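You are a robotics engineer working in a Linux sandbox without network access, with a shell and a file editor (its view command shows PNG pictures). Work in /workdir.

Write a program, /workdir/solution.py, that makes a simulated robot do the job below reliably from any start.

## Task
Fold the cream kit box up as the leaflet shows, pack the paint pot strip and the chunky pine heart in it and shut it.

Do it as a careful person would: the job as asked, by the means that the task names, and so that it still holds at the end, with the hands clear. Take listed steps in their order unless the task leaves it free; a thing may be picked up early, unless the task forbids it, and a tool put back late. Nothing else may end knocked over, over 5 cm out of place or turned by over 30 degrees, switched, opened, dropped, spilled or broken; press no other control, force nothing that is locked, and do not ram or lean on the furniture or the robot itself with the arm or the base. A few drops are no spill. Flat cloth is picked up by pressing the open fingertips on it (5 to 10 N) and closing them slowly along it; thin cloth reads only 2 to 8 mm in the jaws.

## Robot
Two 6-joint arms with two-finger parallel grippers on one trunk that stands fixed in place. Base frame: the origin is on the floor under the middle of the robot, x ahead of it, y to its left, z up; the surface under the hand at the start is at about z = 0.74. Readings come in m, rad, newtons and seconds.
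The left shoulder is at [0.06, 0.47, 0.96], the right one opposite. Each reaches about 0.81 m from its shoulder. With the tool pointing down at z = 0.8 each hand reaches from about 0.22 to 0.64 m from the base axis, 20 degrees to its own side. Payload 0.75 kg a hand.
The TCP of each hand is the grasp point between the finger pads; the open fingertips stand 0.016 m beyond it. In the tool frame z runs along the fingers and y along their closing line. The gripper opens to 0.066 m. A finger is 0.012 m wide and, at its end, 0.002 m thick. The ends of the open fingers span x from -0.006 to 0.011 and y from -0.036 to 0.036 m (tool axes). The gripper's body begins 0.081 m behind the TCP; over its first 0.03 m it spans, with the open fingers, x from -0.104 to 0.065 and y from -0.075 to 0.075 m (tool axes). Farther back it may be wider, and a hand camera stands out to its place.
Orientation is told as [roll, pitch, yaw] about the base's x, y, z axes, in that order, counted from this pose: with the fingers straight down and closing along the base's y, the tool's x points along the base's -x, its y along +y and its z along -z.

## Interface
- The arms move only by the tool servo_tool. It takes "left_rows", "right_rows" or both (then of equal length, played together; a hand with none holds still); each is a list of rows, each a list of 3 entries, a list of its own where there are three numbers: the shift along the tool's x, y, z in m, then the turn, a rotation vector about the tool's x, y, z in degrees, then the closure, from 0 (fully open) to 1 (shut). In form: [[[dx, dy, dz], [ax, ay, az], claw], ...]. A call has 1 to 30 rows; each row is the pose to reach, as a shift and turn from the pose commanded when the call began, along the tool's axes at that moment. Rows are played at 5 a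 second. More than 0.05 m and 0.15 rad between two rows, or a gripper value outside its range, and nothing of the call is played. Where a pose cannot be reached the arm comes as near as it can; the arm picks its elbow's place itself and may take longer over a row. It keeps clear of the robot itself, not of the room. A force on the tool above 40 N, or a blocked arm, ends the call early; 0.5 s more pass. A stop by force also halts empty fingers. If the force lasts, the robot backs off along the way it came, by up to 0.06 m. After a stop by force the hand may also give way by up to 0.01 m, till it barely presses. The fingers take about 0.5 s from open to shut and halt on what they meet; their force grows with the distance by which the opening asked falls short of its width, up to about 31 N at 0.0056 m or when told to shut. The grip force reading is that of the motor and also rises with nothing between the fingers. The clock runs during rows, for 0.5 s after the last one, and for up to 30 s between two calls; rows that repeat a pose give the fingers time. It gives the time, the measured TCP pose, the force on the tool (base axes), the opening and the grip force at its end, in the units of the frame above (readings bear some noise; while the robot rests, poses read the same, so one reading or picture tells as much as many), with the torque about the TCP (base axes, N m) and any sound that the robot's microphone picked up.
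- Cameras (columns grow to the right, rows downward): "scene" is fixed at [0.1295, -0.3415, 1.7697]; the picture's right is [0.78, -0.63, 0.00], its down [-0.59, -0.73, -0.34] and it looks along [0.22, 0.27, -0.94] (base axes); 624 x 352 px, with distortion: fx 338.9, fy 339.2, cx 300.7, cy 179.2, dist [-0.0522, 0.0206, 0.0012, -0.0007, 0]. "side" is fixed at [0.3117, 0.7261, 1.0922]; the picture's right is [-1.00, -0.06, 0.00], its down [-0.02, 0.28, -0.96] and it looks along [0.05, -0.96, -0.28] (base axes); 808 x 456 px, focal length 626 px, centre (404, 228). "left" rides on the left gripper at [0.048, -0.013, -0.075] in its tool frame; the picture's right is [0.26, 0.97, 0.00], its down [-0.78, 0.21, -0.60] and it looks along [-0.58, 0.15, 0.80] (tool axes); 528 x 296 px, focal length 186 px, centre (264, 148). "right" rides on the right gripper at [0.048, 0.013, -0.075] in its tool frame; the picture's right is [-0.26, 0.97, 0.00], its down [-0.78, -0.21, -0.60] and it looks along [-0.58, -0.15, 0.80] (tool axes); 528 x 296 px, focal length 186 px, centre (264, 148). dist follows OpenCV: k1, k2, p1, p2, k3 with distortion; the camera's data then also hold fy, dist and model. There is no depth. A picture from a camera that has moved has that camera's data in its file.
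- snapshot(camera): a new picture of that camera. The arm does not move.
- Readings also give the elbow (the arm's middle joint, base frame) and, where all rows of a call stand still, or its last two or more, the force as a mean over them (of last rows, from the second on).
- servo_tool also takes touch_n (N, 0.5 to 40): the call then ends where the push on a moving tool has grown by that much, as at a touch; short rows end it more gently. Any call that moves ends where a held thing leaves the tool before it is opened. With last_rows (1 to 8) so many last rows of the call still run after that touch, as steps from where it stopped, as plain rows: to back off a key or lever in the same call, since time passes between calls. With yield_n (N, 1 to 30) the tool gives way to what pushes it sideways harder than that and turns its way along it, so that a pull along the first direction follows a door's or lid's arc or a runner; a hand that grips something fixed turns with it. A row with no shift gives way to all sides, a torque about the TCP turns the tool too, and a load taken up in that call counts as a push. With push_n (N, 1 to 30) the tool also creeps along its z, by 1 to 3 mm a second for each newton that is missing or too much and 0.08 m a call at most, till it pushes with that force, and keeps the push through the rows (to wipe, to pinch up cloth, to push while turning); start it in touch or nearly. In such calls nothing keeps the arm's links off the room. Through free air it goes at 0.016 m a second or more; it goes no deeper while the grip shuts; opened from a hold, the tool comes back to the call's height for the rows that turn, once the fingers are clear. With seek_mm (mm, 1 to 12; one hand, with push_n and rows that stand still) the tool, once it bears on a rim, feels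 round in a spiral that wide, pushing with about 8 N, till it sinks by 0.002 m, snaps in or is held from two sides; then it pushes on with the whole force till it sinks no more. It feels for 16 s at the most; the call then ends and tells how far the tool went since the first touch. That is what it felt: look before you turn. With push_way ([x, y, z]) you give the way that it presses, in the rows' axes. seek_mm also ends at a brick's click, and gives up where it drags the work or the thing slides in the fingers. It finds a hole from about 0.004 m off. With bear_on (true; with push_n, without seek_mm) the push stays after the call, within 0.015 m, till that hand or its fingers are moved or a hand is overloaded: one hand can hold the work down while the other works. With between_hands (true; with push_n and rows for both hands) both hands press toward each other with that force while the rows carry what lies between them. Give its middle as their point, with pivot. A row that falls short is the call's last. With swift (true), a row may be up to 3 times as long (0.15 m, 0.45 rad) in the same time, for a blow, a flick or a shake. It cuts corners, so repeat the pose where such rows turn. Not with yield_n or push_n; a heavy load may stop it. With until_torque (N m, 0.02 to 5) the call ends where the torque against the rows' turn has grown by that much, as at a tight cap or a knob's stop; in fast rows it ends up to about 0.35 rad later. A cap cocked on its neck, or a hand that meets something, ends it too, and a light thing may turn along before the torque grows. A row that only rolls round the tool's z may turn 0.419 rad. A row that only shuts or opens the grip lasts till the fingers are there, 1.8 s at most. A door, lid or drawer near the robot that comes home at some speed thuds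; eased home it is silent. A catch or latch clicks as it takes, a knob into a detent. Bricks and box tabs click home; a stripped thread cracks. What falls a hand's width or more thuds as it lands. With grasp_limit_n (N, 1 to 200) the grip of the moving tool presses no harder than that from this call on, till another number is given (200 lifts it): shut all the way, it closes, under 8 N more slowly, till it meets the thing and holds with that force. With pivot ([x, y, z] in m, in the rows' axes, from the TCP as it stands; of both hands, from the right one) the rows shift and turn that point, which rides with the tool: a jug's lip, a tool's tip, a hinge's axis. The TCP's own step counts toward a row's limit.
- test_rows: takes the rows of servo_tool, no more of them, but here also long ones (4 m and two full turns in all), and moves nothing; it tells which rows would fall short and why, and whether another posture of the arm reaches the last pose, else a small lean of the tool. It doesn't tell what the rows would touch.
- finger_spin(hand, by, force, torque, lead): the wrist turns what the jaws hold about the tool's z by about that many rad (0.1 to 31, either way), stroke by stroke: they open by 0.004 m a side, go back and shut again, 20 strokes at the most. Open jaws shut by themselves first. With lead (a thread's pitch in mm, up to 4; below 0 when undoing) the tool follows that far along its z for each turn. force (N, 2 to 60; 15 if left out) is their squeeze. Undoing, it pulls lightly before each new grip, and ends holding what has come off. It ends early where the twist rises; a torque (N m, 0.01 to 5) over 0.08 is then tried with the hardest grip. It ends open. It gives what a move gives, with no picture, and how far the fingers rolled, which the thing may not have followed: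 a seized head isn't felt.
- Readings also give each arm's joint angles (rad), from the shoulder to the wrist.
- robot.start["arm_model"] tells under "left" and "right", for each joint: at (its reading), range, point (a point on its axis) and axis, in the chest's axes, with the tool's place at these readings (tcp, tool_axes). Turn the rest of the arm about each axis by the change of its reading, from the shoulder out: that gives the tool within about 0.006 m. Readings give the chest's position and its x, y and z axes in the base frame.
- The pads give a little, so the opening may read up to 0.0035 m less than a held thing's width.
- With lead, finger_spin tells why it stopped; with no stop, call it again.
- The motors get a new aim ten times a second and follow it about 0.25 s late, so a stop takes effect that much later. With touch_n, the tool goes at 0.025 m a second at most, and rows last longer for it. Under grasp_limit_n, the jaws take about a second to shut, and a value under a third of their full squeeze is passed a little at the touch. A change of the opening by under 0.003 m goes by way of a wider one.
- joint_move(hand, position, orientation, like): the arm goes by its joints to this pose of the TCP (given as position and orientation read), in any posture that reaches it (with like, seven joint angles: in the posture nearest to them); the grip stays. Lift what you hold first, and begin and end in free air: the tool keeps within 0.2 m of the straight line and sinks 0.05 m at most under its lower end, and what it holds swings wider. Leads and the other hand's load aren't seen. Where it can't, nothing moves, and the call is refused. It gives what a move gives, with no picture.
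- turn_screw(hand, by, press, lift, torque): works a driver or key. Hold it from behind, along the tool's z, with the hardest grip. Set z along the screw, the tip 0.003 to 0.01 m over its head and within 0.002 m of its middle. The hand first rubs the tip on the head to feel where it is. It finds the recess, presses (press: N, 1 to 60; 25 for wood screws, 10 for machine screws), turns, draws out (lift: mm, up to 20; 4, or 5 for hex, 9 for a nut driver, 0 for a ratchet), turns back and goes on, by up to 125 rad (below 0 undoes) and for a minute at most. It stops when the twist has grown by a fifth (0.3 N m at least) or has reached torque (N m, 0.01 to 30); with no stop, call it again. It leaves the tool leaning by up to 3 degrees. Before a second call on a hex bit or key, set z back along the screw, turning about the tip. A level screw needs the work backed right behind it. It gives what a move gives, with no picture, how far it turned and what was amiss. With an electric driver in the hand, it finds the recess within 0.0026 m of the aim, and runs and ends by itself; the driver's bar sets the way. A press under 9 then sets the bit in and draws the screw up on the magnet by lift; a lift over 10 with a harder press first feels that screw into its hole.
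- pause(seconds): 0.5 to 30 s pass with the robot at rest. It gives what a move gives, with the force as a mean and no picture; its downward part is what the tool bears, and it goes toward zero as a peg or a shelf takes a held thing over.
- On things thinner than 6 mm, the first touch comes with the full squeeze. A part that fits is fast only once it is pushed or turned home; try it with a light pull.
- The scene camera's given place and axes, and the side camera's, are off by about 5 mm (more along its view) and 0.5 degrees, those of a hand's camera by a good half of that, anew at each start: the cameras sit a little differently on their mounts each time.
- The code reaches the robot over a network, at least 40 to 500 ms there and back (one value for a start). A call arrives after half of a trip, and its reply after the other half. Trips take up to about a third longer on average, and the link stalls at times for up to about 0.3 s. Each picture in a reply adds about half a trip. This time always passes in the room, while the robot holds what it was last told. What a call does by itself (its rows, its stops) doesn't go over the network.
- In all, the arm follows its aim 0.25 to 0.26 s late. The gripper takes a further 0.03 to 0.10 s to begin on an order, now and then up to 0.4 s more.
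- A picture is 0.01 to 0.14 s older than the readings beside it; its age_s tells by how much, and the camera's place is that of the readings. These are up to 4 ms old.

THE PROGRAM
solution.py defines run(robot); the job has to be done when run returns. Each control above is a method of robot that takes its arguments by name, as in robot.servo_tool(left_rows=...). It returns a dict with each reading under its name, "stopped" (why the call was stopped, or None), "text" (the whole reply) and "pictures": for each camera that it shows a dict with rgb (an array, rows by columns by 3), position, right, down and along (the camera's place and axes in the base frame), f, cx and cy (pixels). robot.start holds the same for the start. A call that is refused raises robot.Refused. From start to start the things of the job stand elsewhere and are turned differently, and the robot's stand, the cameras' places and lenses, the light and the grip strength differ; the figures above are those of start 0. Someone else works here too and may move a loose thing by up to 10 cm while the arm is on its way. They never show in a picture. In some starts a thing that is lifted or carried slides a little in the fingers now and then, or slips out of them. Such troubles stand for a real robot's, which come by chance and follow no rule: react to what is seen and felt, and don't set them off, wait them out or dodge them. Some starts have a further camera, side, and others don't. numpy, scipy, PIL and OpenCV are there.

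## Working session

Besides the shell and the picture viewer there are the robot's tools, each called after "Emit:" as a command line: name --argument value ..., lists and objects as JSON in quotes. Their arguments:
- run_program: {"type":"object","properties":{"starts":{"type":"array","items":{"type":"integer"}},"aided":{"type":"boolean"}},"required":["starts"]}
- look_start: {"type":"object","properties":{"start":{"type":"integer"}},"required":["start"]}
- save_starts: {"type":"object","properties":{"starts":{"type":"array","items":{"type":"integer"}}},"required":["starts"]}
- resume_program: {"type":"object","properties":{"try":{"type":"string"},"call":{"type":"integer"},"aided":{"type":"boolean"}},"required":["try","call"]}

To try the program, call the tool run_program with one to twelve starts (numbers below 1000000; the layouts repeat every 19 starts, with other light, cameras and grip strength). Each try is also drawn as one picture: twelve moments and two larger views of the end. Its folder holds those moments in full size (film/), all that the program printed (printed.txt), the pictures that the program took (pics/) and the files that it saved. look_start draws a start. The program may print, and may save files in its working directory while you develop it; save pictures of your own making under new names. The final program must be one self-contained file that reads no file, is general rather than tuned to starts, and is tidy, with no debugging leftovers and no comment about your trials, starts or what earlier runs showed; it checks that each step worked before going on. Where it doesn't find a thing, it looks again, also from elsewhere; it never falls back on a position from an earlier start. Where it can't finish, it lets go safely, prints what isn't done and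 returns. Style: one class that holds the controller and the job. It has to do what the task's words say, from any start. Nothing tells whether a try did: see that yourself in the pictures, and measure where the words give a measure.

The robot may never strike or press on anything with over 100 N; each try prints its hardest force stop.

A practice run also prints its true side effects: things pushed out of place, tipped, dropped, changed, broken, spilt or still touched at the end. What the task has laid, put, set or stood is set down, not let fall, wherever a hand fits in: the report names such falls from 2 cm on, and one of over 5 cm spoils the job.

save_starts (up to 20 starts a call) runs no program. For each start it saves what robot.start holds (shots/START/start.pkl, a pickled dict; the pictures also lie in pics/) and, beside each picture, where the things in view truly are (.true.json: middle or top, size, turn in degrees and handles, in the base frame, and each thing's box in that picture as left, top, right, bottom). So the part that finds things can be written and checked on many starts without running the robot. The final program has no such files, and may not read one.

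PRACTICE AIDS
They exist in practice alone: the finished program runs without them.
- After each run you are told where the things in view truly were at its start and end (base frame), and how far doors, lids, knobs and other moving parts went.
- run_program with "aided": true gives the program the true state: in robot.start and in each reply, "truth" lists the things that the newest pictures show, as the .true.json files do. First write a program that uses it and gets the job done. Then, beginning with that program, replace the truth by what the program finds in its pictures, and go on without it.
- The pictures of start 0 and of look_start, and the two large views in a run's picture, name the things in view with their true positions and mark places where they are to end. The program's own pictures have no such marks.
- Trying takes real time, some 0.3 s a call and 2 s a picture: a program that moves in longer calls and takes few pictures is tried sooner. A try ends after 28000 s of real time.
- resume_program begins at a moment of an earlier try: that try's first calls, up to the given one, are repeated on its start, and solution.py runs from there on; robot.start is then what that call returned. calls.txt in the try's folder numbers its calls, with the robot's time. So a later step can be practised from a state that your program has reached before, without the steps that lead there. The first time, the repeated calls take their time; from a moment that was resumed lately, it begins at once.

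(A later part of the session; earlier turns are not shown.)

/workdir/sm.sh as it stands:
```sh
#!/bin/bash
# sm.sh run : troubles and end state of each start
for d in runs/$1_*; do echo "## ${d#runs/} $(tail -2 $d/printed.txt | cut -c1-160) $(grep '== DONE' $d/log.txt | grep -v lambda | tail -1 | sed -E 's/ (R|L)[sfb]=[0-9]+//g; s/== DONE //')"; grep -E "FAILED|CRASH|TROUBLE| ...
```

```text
truly, at the start (base frame, m): cream kit box middle [0.461, -0.173, 0.741], turned 147.0 degrees; paint pot strip middle [0.435, 0.224, 0.752], turned -66.0 degrees; cream kit box inside top [0.46, -0.175, 0.742], turned 147.0 degrees; chunky pine heart middle [0.452, 0.081, 0.75], turned -28.0 degrees; cream kit box back wall middle [0.403, -0.263, 0.741], turned to -0.0 degrees (shut 90.0, open 0.0); cream kit box left back ear middle [0.49, -0.318, 0.741], turned to 0.0 degrees (shut 90.0, open 0.0); cream kit box lid middle [0.348, -0.35, 0.741], turned to 0.0 degrees (shut 90.0, open 0.0); cream kit box left lid wing middle [0.424, -0.403, 0.741], turned to 0.0 degrees (shut 90.0, open 0.0); cream kit box left side middle [0.547, -0.229, 0.741], turned to -0.0 degrees (shut 90.0, open 0.0); cream kit box right back ear middle [0.318, -0.207, 0.741], turned to 0.0 degrees (shut 90.0, open 0.0); cream kit box right lid wing middle [0.268, -0.302, 0.741], turned to 0.0 degrees (shut 90.0, open 0.0); cream kit box right side middle [0.375, -0.118, 0.741], turned to -0.0 degrees (shut 90.0, open 0.0); cream kit box lid flap middle [0.295, -0.432, 0.741], turned to 0.0 degrees (shut 90.0, open 0.0); cream kit box right front ear middle [0.433, -0.028, 0.741], turned to -0.0 degrees (shut 90.0, open 0.0); cream kit box front wall middle [0.519, -0.083, 0.741], turned to -0.0 degrees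 (shut 90.0, open 0.0); cream kit box left front ear middle [0.605, -0.139, 0.741], turned to -0.0 degrees (shut 90.0, open 0.0)
truly, at the end (base frame, m): cream kit box middle [0.356, -0.018, 0.741], turned 177.0 degrees; paint pot strip middle [0.35, -0.045, 0.754], turned 179.0 degrees; cream kit box inside top [0.356, -0.019, 0.742], turned 177.0 degrees; chunky pine heart middle [0.362, 0.01, 0.752], turned 42.0 degrees; cream kit box back wall middle [0.352, -0.099, 0.768], turned to 87.7 degrees (shut 90.0, open 0.0); cream kit box right back ear middle [0.305, -0.093, 0.767], turned to 89.5 degrees (shut 90.0, open 0.0); cream kit box left back ear middle [0.4, -0.098, 0.768], turned to 89.5 degrees (shut 90.0, open 0.0); cream kit box wall top middle [0.361, 0.06, 0.794], turned to 92.9 degrees (shut 90.0, open 0.0); cream kit box front wall middle [0.361, 0.063, 0.768], turned to 89.5 degrees (shut 90.0, open 0.0); cream kit box inner wall middle [0.36, 0.057, 0.768], turned to 86.3 degrees (shut 90.0, open 0.0); cream kit box lid flap middle [0.36, 0.053, 0.768], turned to 86.2 degrees (shut 90.0, open 0.0); cream kit box left front ear middle [0.408, 0.057, 0.768], turned to 89.6 degrees (shut 90.0, open 0.0); blue sock middle [0.649, 0.39, 0.744], its own corners (two of the hem, then the upper outer ends) [[0.508, 0.427, 0.745], [0.641, 0.324, 0.745], [0.801, 0.397, 0.746], [0.774, 0.447, 0.747]], the middle of its top edge [0.621, 0.395, 0.741], 100% lying open; cream kit box lid middle [0.356, -0.024, 0.792], turned to 93.6 degrees (shut 90.0, open 0.0)
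truly, parts that move: cream kit box back wall turns from 90 (shut) to 0 (open) degrees: -0 at the start, -5.8 to 88.3 on the way, 87.7 at the end; cream kit box left back ear turns from 90 (shut) to 0 (open) degrees: 0 at the start, -25.6 to 161.9 on the way, 89.5 at the end; cream kit box lid turns from 90 (shut) to 0 (open) degrees: 0 at the start, -0.7 to 103.8 on the way, 93.6 at the end; cream kit box left lid wing turns from 90 (shut) to 0 (open) degrees: 0 at the start, 0 to 155.3 on the way, 88.1 at the end; cream kit box left side turns from 90 (shut) to 0 (open) degrees: -0 at the start, -0 to 149.2 on the way, 89.7 at the end; cream kit box right back ear turns from 90 (shut) to 0 (open) degrees: 0 at the start, -50.4 to 162.1 on the way, 89.5 at the end; cream kit box right lid wing turns from 90 (shut) to 0 (open) degrees: 0 at the start, 0 to 155.8 on the way, 89.8 at the end; cream kit box right side turns from 90 (shut) to 0 (open) degrees: -0 at the start, -0 to 153.6 on the way, 91.3 at the end

start 42: the program ran to its end; ended at 1143 s after 603 calls; force stops 0; side effects: none; picture: runs/093_start42/film.png
truly, at the start (base frame, m): cream kit box middle [0.368, -0.189, 0.741], turned 159.0 degrees; paint pot strip middle [0.448, 0.078, 0.752], turned -110.0 degrees; cream kit box inside top [0.367, -0.19, 0.742], turned 159.0 degrees; chunky pine heart middle [0.371, 0.137, 0.75], turned -1.0 degrees; cream kit box left side middle [0.464, -0.226, 0.741], turned to -0.0 degrees (shut 90.0, open 0.0); cream kit box left back ear middle [0.426, -0.325, 0.741], turned to 0.0 degrees (shut 90.0, open 0.0); cream kit box back wall middle [0.33, -0.289, 0.741], turned to -0.0 degrees (shut 90.0, open 0.0); cream kit box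 right front ear middle [0.31, -0.053, 0.741], turned to -0.0 degrees (shut 90.0, open 0.0); cream kit box inner wall middle [0.427, -0.035, 0.741], turned to -0.0 degrees (shut 90.0, open 0.0); cream kit box left front ear middle [0.502, -0.126, 0.741], turned to -0.0 degrees (shut 90.0, open 0.0); cream kit box right side middle [0.272, -0.152, 0.741], turned to -0.0 degrees (shut 90.0, open 0.0); cream kit box left lid wing middle [0.378, -0.421, 0.741], turned to 0.0 degrees (shut 90.0, open 0.0); cream kit box right back ear middle [0.234, -0.252, 0.741], turned to 0.0 degrees (shut 90.0, open 0.0); cream kit box lid middle [0.293, -0.385, 0.741], turned to 0.0 degrees (shut 90.0, open 0.0); cream kit box front wall middle [0.406, -0.089, 0.741], turned to -0.0 degrees (shut 90.0, open 0.0); cream kit box wall top middle [0.417, -0.062, 0.741], turned to -0.0 degrees (shut 90.0, open 0.0)
truly, at the end (base frame, m): cream kit box middle [0.354, -0.007, 0.741], turned 179.0 degrees; paint pot strip middle [0.348, -0.036, 0.754], turned 176.0 degrees; cream kit box inside top [0.354, -0.009, 0.742], turned 179.0 degrees; chunky pine heart middle [0.345, 0.017, 0.752], turned -135.0 degrees; cream kit box back wall middle [0.352, -0.089, 0.768], turned to 87.7 degrees (shut 90.0, open 0.0); cream kit box right back ear middle [0.305, -0.084, 0.767], turned to 89.5 degrees (shut 90.0, open 0.0); cream kit box wall top middle [0.356, 0.071, 0.794], turned to 82.9 degrees (shut 90.0, open 0.0); cream kit box left back ear middle [0.4, -0.086, 0.768], turned to 89.5 degrees (shut 90.0, open 0.0); cream kit box right front ear middle [0.309, 0.072, 0.767], turned to 89.6 degrees (shut 90.0, open 0.0); cream kit box front wall middle [0.356, 0.074, 0.768], turned to 89.5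 degrees (shut 90.0, open 0.0); blue sock middle [0.599, 0.34, 0.744], its own corners (two of the hem, then the upper outer ends) [[0.458, 0.377, 0.745], [0.591, 0.274, 0.745], [0.751, 0.347, 0.746], [0.724, 0.397, 0.747]], the middle of its top edge [0.571, 0.345, 0.741], 100% lying open; cream kit box inner wall middle [0.356, 0.068, 0.769], turned to 96.3 degrees (shut 90.0, open 0.0); cream kit box lid flap middle [0.356, 0.064, 0.769], turned to 86.6 degrees (shut 90.0, open 0.0); cream kit box left front ear middle [0.403, 0.07, 0.768], turned to 89.6 degrees (shut 90.0, open 0.0); blue sock middle [0.599, 0.245, 0.744], its own corners (two of the hem, then the upper outer ends) [[0.458, 0.282, 0.745], [0.591, 0.179, 0.745], [0.751, 0.252, 0.746], [0.724, 0.302, 0.747]], the middle of its top edge [0.571, 0.25, 0.741], 100% lying open; cream kit box lid middle [0.354, -0.013, 0.792], turned to 93.2 degrees (shut 90.0, open 0.0)
truly, parts that move: cream kit box left side turns from 90 (shut) to 0 (open) degrees: -0 at the start, -0 to 148.8 on the way, 89.4 at the end; cream kit box left back ear turns from 90 (shut) to 0 (open) degrees: 0 at the start, -24.4 to 163.5 on the way, 89.5 at the end; cream kit box back wall turns from 90 (shut) to 0 (open) degrees: -0 at the start, -5 to 87.7 on the way, 87.7 at the end; cream kit box right front ear turns from 90 (shut) to 0 (open) degrees: -0 at the start, -42 to 162.1 on the way, 89.6 at the end; cream kit box inner wall turns from 90 (shut) to 0 (open) degrees: -0 at the start, -0.2 to 140.3 on the way, 96.3 at the end; cream kit box left front ear turns from 90 (shut) to 0 (open) degrees: -0 at the start, -24 to 160.9 on the way, 89.6 at the end; cream kit box right side turns from 90 (shut) to 0 (open) degrees: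 -0 at the start, -0 to 151.4 on the way, 90.3 at the end; cream kit box left lid wing turns from 90 (shut) to 0 (open) degrees: 0 at the start, 0 to 155.5 on the way, 88 at the end

start 44: the program ran to its end; ended at 1290 s after 677 calls; force stops 1, the hardest at 40 N; side effects: none; picture: runs/093_start44/film.png
truly, at the start (base frame, m): cream kit box middle [0.414, -0.297, 0.741], turned 161.0 degrees; paint pot strip middle [0.465, 0.059, 0.752], turned -176.0 degrees; cream kit box inside top [0.414, -0.298, 0.742], turned 161.0 degrees; chunky pine heart middle [0.332, 0.068, 0.75], turned 47.0 degrees; cream kit box left side middle [0.511, -0.329, 0.741], turned to -0.0 degrees (shut 90.0, open 0.0); cream kit box back wall middle [0.38, -0.398, 0.741], turned to -0.0 degrees (shut 90.0, open 0.0); cream kit box right side middle [0.317, -0.264, 0.741], turned to -0.0 degrees (shut 90.0, open 0.0); cream kit box front wall middle [0.448, -0.195, 0.741], turned to -0.0 degrees (shut 90.0, open 0.0); cream kit box left back ear middle [0.477, -0.43, 0.741], turned to 0.0 degrees (shut 90.0, open 0.0); cream kit box wall top middle [0.457, -0.167, 0.741], turned to -0.0 degrees (shut 90.0, open 0.0); cream kit box right back ear middle [0.283, -0.365, 0.741], turned to 0.0 degrees (shut 90.0, open 0.0); cream kit box left front ear middle [0.545, -0.228, 0.741], turned to -0.0 degrees (shut 90.0, open 0.0); cream kit box right front ear middle [0.351, -0.163, 0.741], turned to -0.0 degrees (shut 90.0, open 0.0); cream kit box inner wall middle [0.466, -0.14, 0.741], turned to -0.0 degrees (shut 90.0, open 0.0); cream kit box lid middle [0.347, -0.495, 0.741], turned to 0.0 degrees (shut 90.0, open 0.0); cream kit box left lid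 wing middle [0.434, -0.528, 0.741], turned to 0.0 degrees (shut 90.0, open 0.0)
truly, at the end (base frame, m): cream kit box middle [0.356, -0.018, 0.741], turned 177.0 degrees; paint pot strip middle [0.358, -0.046, 0.754], turned -4.0 degrees; cream kit box inside top [0.355, -0.019, 0.742], turned 177.0 degrees; chunky pine heart middle [0.348, 0.006, 0.752], turned -138.0 degrees; cream kit box back wall middle [0.351, -0.099, 0.768], turned to 87.8 degrees (shut 90.0, open 0.0); cream kit box right back ear middle [0.304, -0.093, 0.767], turned to 89.5 degrees (shut 90.0, open 0.0); cream kit box left back ear middle [0.399, -0.098, 0.768], turned to 89.5 degrees (shut 90.0, open 0.0); cream kit box wall top middle [0.36, 0.06, 0.794], turned to 92.8 degrees (shut 90.0, open 0.0); blue sock middle [0.599, 0.29, 0.744], its own corners (two of the hem, then the upper outer ends) [[0.458, 0.327, 0.745], [0.591, 0.224, 0.745], [0.751, 0.297, 0.746], [0.724, 0.347, 0.747]], the middle of its top edge [0.571, 0.295, 0.741], 100% lying open; cream kit box right front ear middle [0.313, 0.063, 0.767], turned to 89.6 degrees (shut 90.0, open 0.0); cream kit box front wall middle [0.36, 0.063, 0.768], turned to 89.5 degrees (shut 90.0, open 0.0); cream kit box inner wall middle [0.36, 0.057, 0.768], turned to 86.4 degrees (shut 90.0, open 0.0); cream kit box lid flap middle [0.359, 0.053, 0.767], turned to 85.6 degrees (shut 90.0, open 0.0); cream kit box left front ear middle [0.407, 0.058, 0.768], turned to 89.6 degrees (shut 90.0, open 0.0); cream kit box lid middle [0.355, -0.024, 0.791], turned to 94.2 degrees (shut 90.0, open 0.0); blue sock middle [0.599, 0.195, 0.744], its own corners (two of the hem, then the upper outer ends) [[0.458, 0.232, 0.745], [0.591, 0.129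, 0.745], [0.751, 0.202, 0.746], [0.724, 0.252, 0.747]], the middle of its top edge [0.571, 0.2, 0.741], 100% lying open
truly, parts that move: cream kit box left side turns from 90 (shut) to 0 (open) degrees: -0 at the start, -0 to 150.8 on the way, 89.6 at the end; cream kit box back wall turns from 90 (shut) to 0 (open) degrees: -0 at the start, -5.6 to 87.8 on the way, 87.8 at the end; cream kit box right side turns from 90 (shut) to 0 (open) degrees: -0 at the start, -0 to 153.4 on the way, 91 at the end; cream kit box front wall turns from 90 (shut) to 0 (open) degrees: -0 at the start, -1 to 90.5 on the way, 89.5 at the end; cream kit box left back ear turns from 90 (shut) to 0 (open) degrees: 0 at the start, -37.8 to 160.6 on the way, 89.5 at the end; cream kit box wall top turns from 90 (shut) to 0 (open) degrees: -0 at the start, -1.1 to 95.6 on the way, 92.8 at the end; cream kit box right back ear turns from 90 (shut) to 0 (open) degrees: 0 at the start, -49.5 to 163 on the way, 89.5 at the end; cream kit box left front ear turns from 90 (shut) to 0 (open) degrees: -0 at the start, -37.9 to 159.6 on the way, 89.6 at the end

start 48: the program ran to its end; ended at 1296 s after 600 calls; force stops 0; side effects: none; picture: runs/093_start48/film.png
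truly, at the start (base frame, m): cream kit box middle [0.382, -0.011, 0.741], turned -172.0 degrees; paint pot strip middle [0.355, 0.302, 0.752], turned -99.0 degrees; cream kit box inside top [0.382, -0.012, 0.742], turned -172.0 degrees; chunky pine heart middle [0.459, 0.251, 0.75], turned 147.0 degrees; cream kit box right side middle [0.28, -0.025, 0.741], turned to -0.0 degrees (shut 90.0, open 0.0); cream kit box right front ear middle [0.266, 0.081, 0.741], turned to -0.0 degrees (shut 90.0, open 0.0); cream kit box right back ear middle [0.295, -0.13, 0.741], turned to 0.0 degrees (shut 90.0, open 0.0); cream kit box front wall middle [0.367, 0.095, 0.741], turned to -0.0 degrees (shut 90.0, open 0.0); cream kit box back wall middle [0.396, -0.117, 0.741], turned to -0.0 degrees (shut 90.0, open 0.0); cream kit box wall top middle [0.363, 0.124, 0.741], turned to -0.0 degrees (shut 90.0, open 0.0); blue sock middle [0.549, 0.345, 0.744], its own corners (two of the hem, then the upper outer ends) [[0.408, 0.382, 0.745], [0.541, 0.279, 0.745], [0.701, 0.352, 0.746], [0.674, 0.402, 0.747]], the middle of its top edge [0.521, 0.35, 0.741], 100% lying open; cream kit box inner wall middle [0.359, 0.152, 0.741], turned to -0.0 degrees (shut 90.0, open 0.0); cream kit box left side middle [0.484, 0.003, 0.741], turned to -0.0 degrees (shut 90.0, open 0.0); blue sock middle [0.549, 0.44, 0.744], its own corners (two of the hem, then the upper outer ends) [[0.408, 0.477, 0.745], [0.541, 0.374, 0.745], [0.701, 0.447, 0.746], [0.674, 0.497, 0.747]], the middle of its top edge [0.521, 0.445, 0.741], 100% lying open; cream kit box right lid wing middle [0.319, -0.235, 0.741], turned to 0.0 degrees (shut 90.0, open 0.0); cream kit box left front ear middle [0.469, 0.109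, 0.741], turned to -0.0 degrees (shut 90.0, open 0.0)
truly, at the end (base frame, m): cream kit box middle [0.347, -0.012, 0.741], turned 180.0 degrees; paint pot strip middle [0.34, -0.043, 0.754], turned -178.0 degrees; cream kit box inside top [0.347, -0.014, 0.742], turned 180.0 degrees; chunky pine heart middle [0.337, 0.01, 0.752], turned -135.0 degrees; blue sock middle [0.549, 0.44, 0.744], its own corners (two of the hem, then the upper outer ends) [[0.408, 0.477, 0.745], [0.541, 0.374, 0.745], [0.701, 0.447, 0.746], [0.674, 0.497, 0.747]], the middle of its top edge [0.521, 0.445, 0.741], 100% lying open; blue sock middle [0.549, 0.345, 0.744], its own corners (two of the hem, then the upper outer ends) [[0.408, 0.382, 0.745], [0.541, 0.279, 0.745], [0.701, 0.352, 0.746], [0.674, 0.402, 0.747]], the middle of its top edge [0.521, 0.35, 0.741], 100% lying open; cream kit box right back ear middle [0.3, -0.09, 0.767], turned to 89.5 degrees (shut 90.0, open 0.0); cream kit box back wall middle [0.347, -0.094, 0.768], turned to 87.8 degrees (shut 90.0, open 0.0); cream kit box left back ear middle [0.395, -0.09, 0.768], turned to 89.5 degrees (shut 90.0, open 0.0); cream kit box wall top middle [0.347, 0.066, 0.794], turned to 92.6 degrees (shut 90.0, open 0.0); cream kit box right front ear middle [0.3, 0.066, 0.767], turned to 89.6 degrees (shut 90.0, open 0.0); tea towel middle [0.557, -0.6, 0.761], its own corners [[0.67, -0.511, 0.754], [0.667, -0.597, 0.75], [0.461, -0.693, 0.741], [0.588, -0.559, 0.786]], 21% lying open; cream kit box front wall middle [0.347, 0.069, 0.768], turned to 89.5 degrees (shut 90.0, open 0.0); cream kit box inner wall middle [0.347, 0.063, 0.768], turned to 86.6 degrees (shut 90.0, open 0.0); cream kit box lid flap middle [0.347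, 0.059, 0.766], turned to 85.5 degrees (shut 90.0, open 0.0); cream kit box left front ear middle [0.394, 0.066, 0.768], turned to 89.6 degrees (shut 90.0, open 0.0)
truly, parts that move: cream kit box right side turns from 90 (shut) to 0 (open) degrees: -0 at the start, -0 to 156.4 on the way, 90 at the end; cream kit box right front ear turns from 90 (shut) to 0 (open) degrees: -0 at the start, -60 to 162.3 on the way, 89.6 at the end; cream kit box right back ear turns from 90 (shut) to 0 (open) degrees: 0 at the start, -60 to 162.3 on the way, 89.5 at the end; cream kit box front wall turns from 90 (shut) to 0 (open) degrees: -0 at the start, -0.9 to 90.5 on the way, 89.5 at the end; cream kit box back wall turns from 90 (shut) to 0 (open) degrees: -0 at the start, -6.5 to 89.1 on the way, 87.8 at the end; cream kit box wall top turns from 90 (shut) to 0 (open) degrees: -0 at the start, -0.9 to 95.5 on the way, 92.6 at the end; cream kit box inner wall turns from 90 (shut) to 0 (open) degrees: -0 at the start, -0.1 to 147.5 on the way, 86.6 at the end; cream kit box left side turns from 90 (shut) to 0 (open) degrees: -0 at the start, -0 to 148.6 on the way, 89.6 at the end

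start 50: the program ran to its end; ended at 1217 s after 643 calls; force stops 1, the hardest at 40 N; side effects: none; picture: runs/093_start50/film.png
truly, at the start (base frame, m): cream kit box middle [0.353, -0.227, 0.741], turned 156.0 degrees; paint pot strip middle [0.442, 0.055, 0.752], turned -139.0 degrees; cream kit box inside top [0.352, -0.228, 0.742], turned 156.0 degrees; chunky pine heart middle [0.336, 0.029, 0.75], turned -120.0 degrees; cream kit box left side middle [0.446, -0.269, 0.741], turned to -0.0 degrees (shut 90.0, open 0.0); cream kit box back wall middle [0.309, -0.324, 0.741], turned to -0.0 degrees (shut 90.0, open 0.0); cream kit box left back ear middle [0.402, -0.366, 0.741], turned to 0.0 degrees (shut 90.0, open 0.0); kit box leaflet middle [0.626, -0.232, 0.873], turned -102.0 degrees; cream kit box right side middle [0.259, -0.185, 0.741], turned to -0.0 degrees (shut 90.0, open 0.0); cream kit box front wall middle [0.397, -0.129, 0.741], turned to -0.0 degrees (shut 90.0, open 0.0); cream kit box right back ear middle [0.216, -0.282, 0.741], turned to 0.0 degrees (shut 90.0, open 0.0); cream kit box left front ear middle [0.49, -0.172, 0.741], turned to -0.0 degrees (shut 90.0, open 0.0); cream kit box right front ear middle [0.304, -0.087, 0.741], turned to -0.0 degrees (shut 90.0, open 0.0); cream kit box lid middle [0.267, -0.418, 0.741], turned to 0.0 degrees (shut 90.0, open 0.0); cream kit box inner wall middle [0.421, -0.077, 0.741], turned to -0.0 degrees (shut 90.0, open 0.0); cream kit box left lid wing middle [0.35, -0.459, 0.741], turned to 0.0 degrees (shut 90.0, open 0.0)
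truly, at the end (base frame, m): cream kit box middle [0.354, -0.008, 0.741], turned 178.0 degrees; paint pot strip middle [0.35, -0.034, 0.754], turned -2.0 degrees; cream kit box inside top [0.354, -0.009, 0.742], turned 178.0 degrees; chunky pine heart middle [0.345, 0.017, 0.752], turned -137.0 degrees; blue sock middle [0.549, 0.29, 0.744], its own corners (two of the hem, then the upper outer ends) [[0.408, 0.327, 0.745], [0.541, 0.224, 0.745], [0.701, 0.297, 0.746], [0.674, 0.347, 0.747]], the middle of its top edge [0.521, 0.295, 0.741], 100% lying open; cream kit box back wall middle [0.351, -0.089, 0.768], turned to 87.7 degrees (shut 90.0, open 0.0); cream kit box right back ear middle [0.304, -0.084, 0.768], turned to 89.5 degrees (shut 90.0, open 0.0); kit box leaflet middle [0.626, -0.232, 0.873], turned -102.0 degrees; cream kit box left back ear middle [0.399, -0.087, 0.768], turned to 89.5 degrees (shut 90.0, open 0.0); cream kit box wall top middle [0.357, 0.07, 0.794], turned to 92.3 degrees (shut 90.0, open 0.0); cream kit box right front ear middle [0.31, 0.072, 0.768], turned to 89.6 degrees (shut 90.0, open 0.0); cream kit box front wall middle [0.358, 0.073, 0.768], turned to 89.5 degrees (shut 90.0, open 0.0); cream kit box inner wall middle [0.357, 0.067, 0.768], turned to 86.9 degrees (shut 90.0, open 0.0); cream kit box lid flap middle [0.357, 0.063, 0.768], turned to 86.3 degrees (shut 90.0, open 0.0); blue sock middle [0.549, 0.195, 0.743], its own corners (two of the hem, then the upper outer ends) [[0.408, 0.232, 0.745], [0.541, 0.129, 0.745], [0.701, 0.202, 0.745], [0.674, 0.252, 0.747]], the middle of its top edge [0.521, 0.2, 0.741], 100% lying open; cream kit box left front ear middle [0.405, 0.069, 0.768], turned to 89.6 degrees (shut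 90.0, open 0.0)
truly, parts that move: cream kit box left side turns from 90 (shut) to 0 (open) degrees: -0 at the start, -0 to 145.4 on the way, 89.5 at the end; cream kit box back wall turns from 90 (shut) to 0 (open) degrees: -0 at the start, -6.3 to 87.7 on the way, 87.7 at the end; cream kit box left back ear turns from 90 (shut) to 0 (open) degrees: 0 at the start, -21.7 to 164.3 on the way, 89.5 at the end; cream kit box right side turns from 90 (shut) to 0 (open) degrees: -0 at the start, -0 to 148.4 on the way, 89.5 at the end; cream kit box front wall turns from 90 (shut) to 0 (open) degrees: -0 at the start, -1 to 90.5 on the way, 89.5 at the end; cream kit box right back ear turns from 90 (shut) to 0 (open) degrees: 0 at the start, -28.3 to 163.1 on the way, 89.5 at the end; cream kit box left front ear turns from 90 (shut) to 0 (open) degrees: -0 at the start, -21.7 to 161.1 on the way, 89.6 at the end; cream kit box right front ear turns from 90 (shut) to 0 (open) degrees: -0 at the start, -28.4 to 162.1 on the way, 89.6 at the end
```

```bash
cd /workdir && ./sm.sh 093 2>&1 | tail -80
```

```text
## 093_start39  [626 1183] shut front=90 ridge=93 inner=86 back=88 lid=94 Rw=90 Lw=88 flap=86 box=356,-18,177 cpu 66
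## 093_start41  [624 1428] shut front=90 ridge=93 inner=86 back=88 lid=93 Rw=89 Lw=91 flap=86 box=349,-12,177 cpu 64
## 093_start42  [600 1138] shut front=90 ridge=83 inner=96 back=88 lid=93 Rw=89 Lw=88 flap=87 box=354,-7,179 cpu 66
## 093_start44  [674 1284] shut front=90 ridge=93 inner=86 lid=94 Rw=90 Lw=91 flap=86 box=356,-18,177 cpu 70
[26 47] FAILED the looks at the blank dont agree @ [learn_arms:1004, study:628]  box=414,-297,161
[438 838] TROUBLE the arm was stopped: stopped in row 1 (left hand): the force on the tool passed its limit  lift>pinch>let_go:1114
[438 838] FAILED the arm was stopped: stopped in row 1 (left hand): the force on the tool passed  @ [let_go:1114, move:446, play:89, play:424] Rs=90 Rf=102 Lf=104 Rb=90 Lb=91 ridge=1 inner=17 box=347,-19,179
## 093_start48  [597 1290] shut front=90 ridge=93 inner=87 back=88 lid=94 Rw=89 Lw=90 flap=86 box=347,-12,180 cpu 63
## 093_start50  [640 1211] shut front=90 ridge=92 inner=87 back=88 lid=94 Rw=90 Lw=90 flap=86 box=354,-8,178 cpu 68
[287 516] TROUBLE the arm was stopped: stopped in row 1 (right hand): the force on the tool passed its limit lift>pinch>let_go:1114
[287 516] FAILED the arm was stopped: stopped in row 1 (right hand): the force on the tool passed @ [let_go:1114, move:446, play:89, play:424] Rs=32 Ls=84 Lf=-6 Lb=-6 box=395,-21,175
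## 093_start53  [616 1145] shut front=90 ridge=92 inner=87 back=88 lid=93 Rw=89 Lw=89 flap=87 box=351,-22,180 cpu 68
[545 1015] TROUBLE the arm was stopped: stopped in row 8 (left hand): the held thing left the tool; the comma attempt>pack>carry:925
[547 1018] FAILED the arm was stopped: stopped in row 8 (left hand): the held thing left the tool; @ [carry:925, move:446, play:89, play:424] Rs=90 Ls=90 Lf=90 front=90 ridge=93 inner=86 lid=37 Rw=91 Lw=91 flap=57 box=347,-20,180
## 093_start54  [597 1109] pack front=90 ridge=94 inner=86 back=9 lid=33 Rw=91 box=363,10,179 cpu 64
[367 677] TROUBLE the arm was stopped: stopped in row 2 (left hand): the force on the tool passed its limit  lift>pinch>let_go:1114
[367 677] FAILED the arm was stopped: stopped in row 2 (left hand): the force on the tool passed  @ [let_go:1114, move:446, play:89, play:424] Rs=90 Rf=102 Lf=106 Rb=90 Lb=92 ridge=1 inner=24 box=350,-14,179
[609 1129] FAILED the lid jams @ [shut:1480, lower_lid:1459, nudge:1442] Rs=90 Ls=90 Lf=90 Rb=102 Lb=102 front=90 ridge=93 inner=86 back=66 lid=56 Rw=90 Lw=91 box=374,20,182
[652 1203] FAILED the lid doesnt stay shut @ [shut:1494] Rs=90 Ls=90 Rb=90 Lb=91 front=90 ridge=93 inner=86 back=34 lid=38 Rw=89 Lw=90 flap=59 box=368,28,179
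## 093_start55  [575 1104] shut front=90 ridge=92 inner=87 back=88 lid=93 Rw=89 Lw=89 flap=87 box=356,-18,181 cpu 62
## 093_start56  [493 869] fold_front front=90 ridge=94 inner=85 box=360,-23,178 cpu 56
[402 724] TROUBLE the arm was stopped: stopped in row 2 (left hand): the force on the tool passed its limit  lift>pinch>let_go:1114
[402 724] FAILED the arm was stopped: stopped in row 2 (left hand): the force on the tool passed  @ [let_go:1114, move:446, play:89, play:424] Rs=89 Rf=107 Lf=109 Rb=90 Lb=92 ridge=1 inner=28 box=361,-22,178
[498 878] TROUBLE the arm was stopped: stopped in row 1 (left hand): the force on the tool passed its limit  hold_tray>hold_down>press:461
[498 878] FAILED the arm was stopped: stopped in row 1 (left hand): the force on the tool passed  @ [press:461, move:446, play:89, play:424] Rs=90 Ls=90 Rf=90 Lf=90 Rb=90 Lb=92 front=90 ridge=94 inner=85 box=359,-17,178
[545 962] TROUBLE the arm was stopped: stopped in row 2 (right hand): the force on the tool passed its limit lift>pinch>let_go:1114
[545 962] FAILED the arm was stopped: stopped in row 2 (right hand): the force on the tool passed @ [let_go:1114, move:446, play:89, play:424] Rs=90 Ls=90 Rf=90 Lf=90 Rb=90 Lb=92 front=90 ridge=94 inner=85 flap=16 box=357,-7,178
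```

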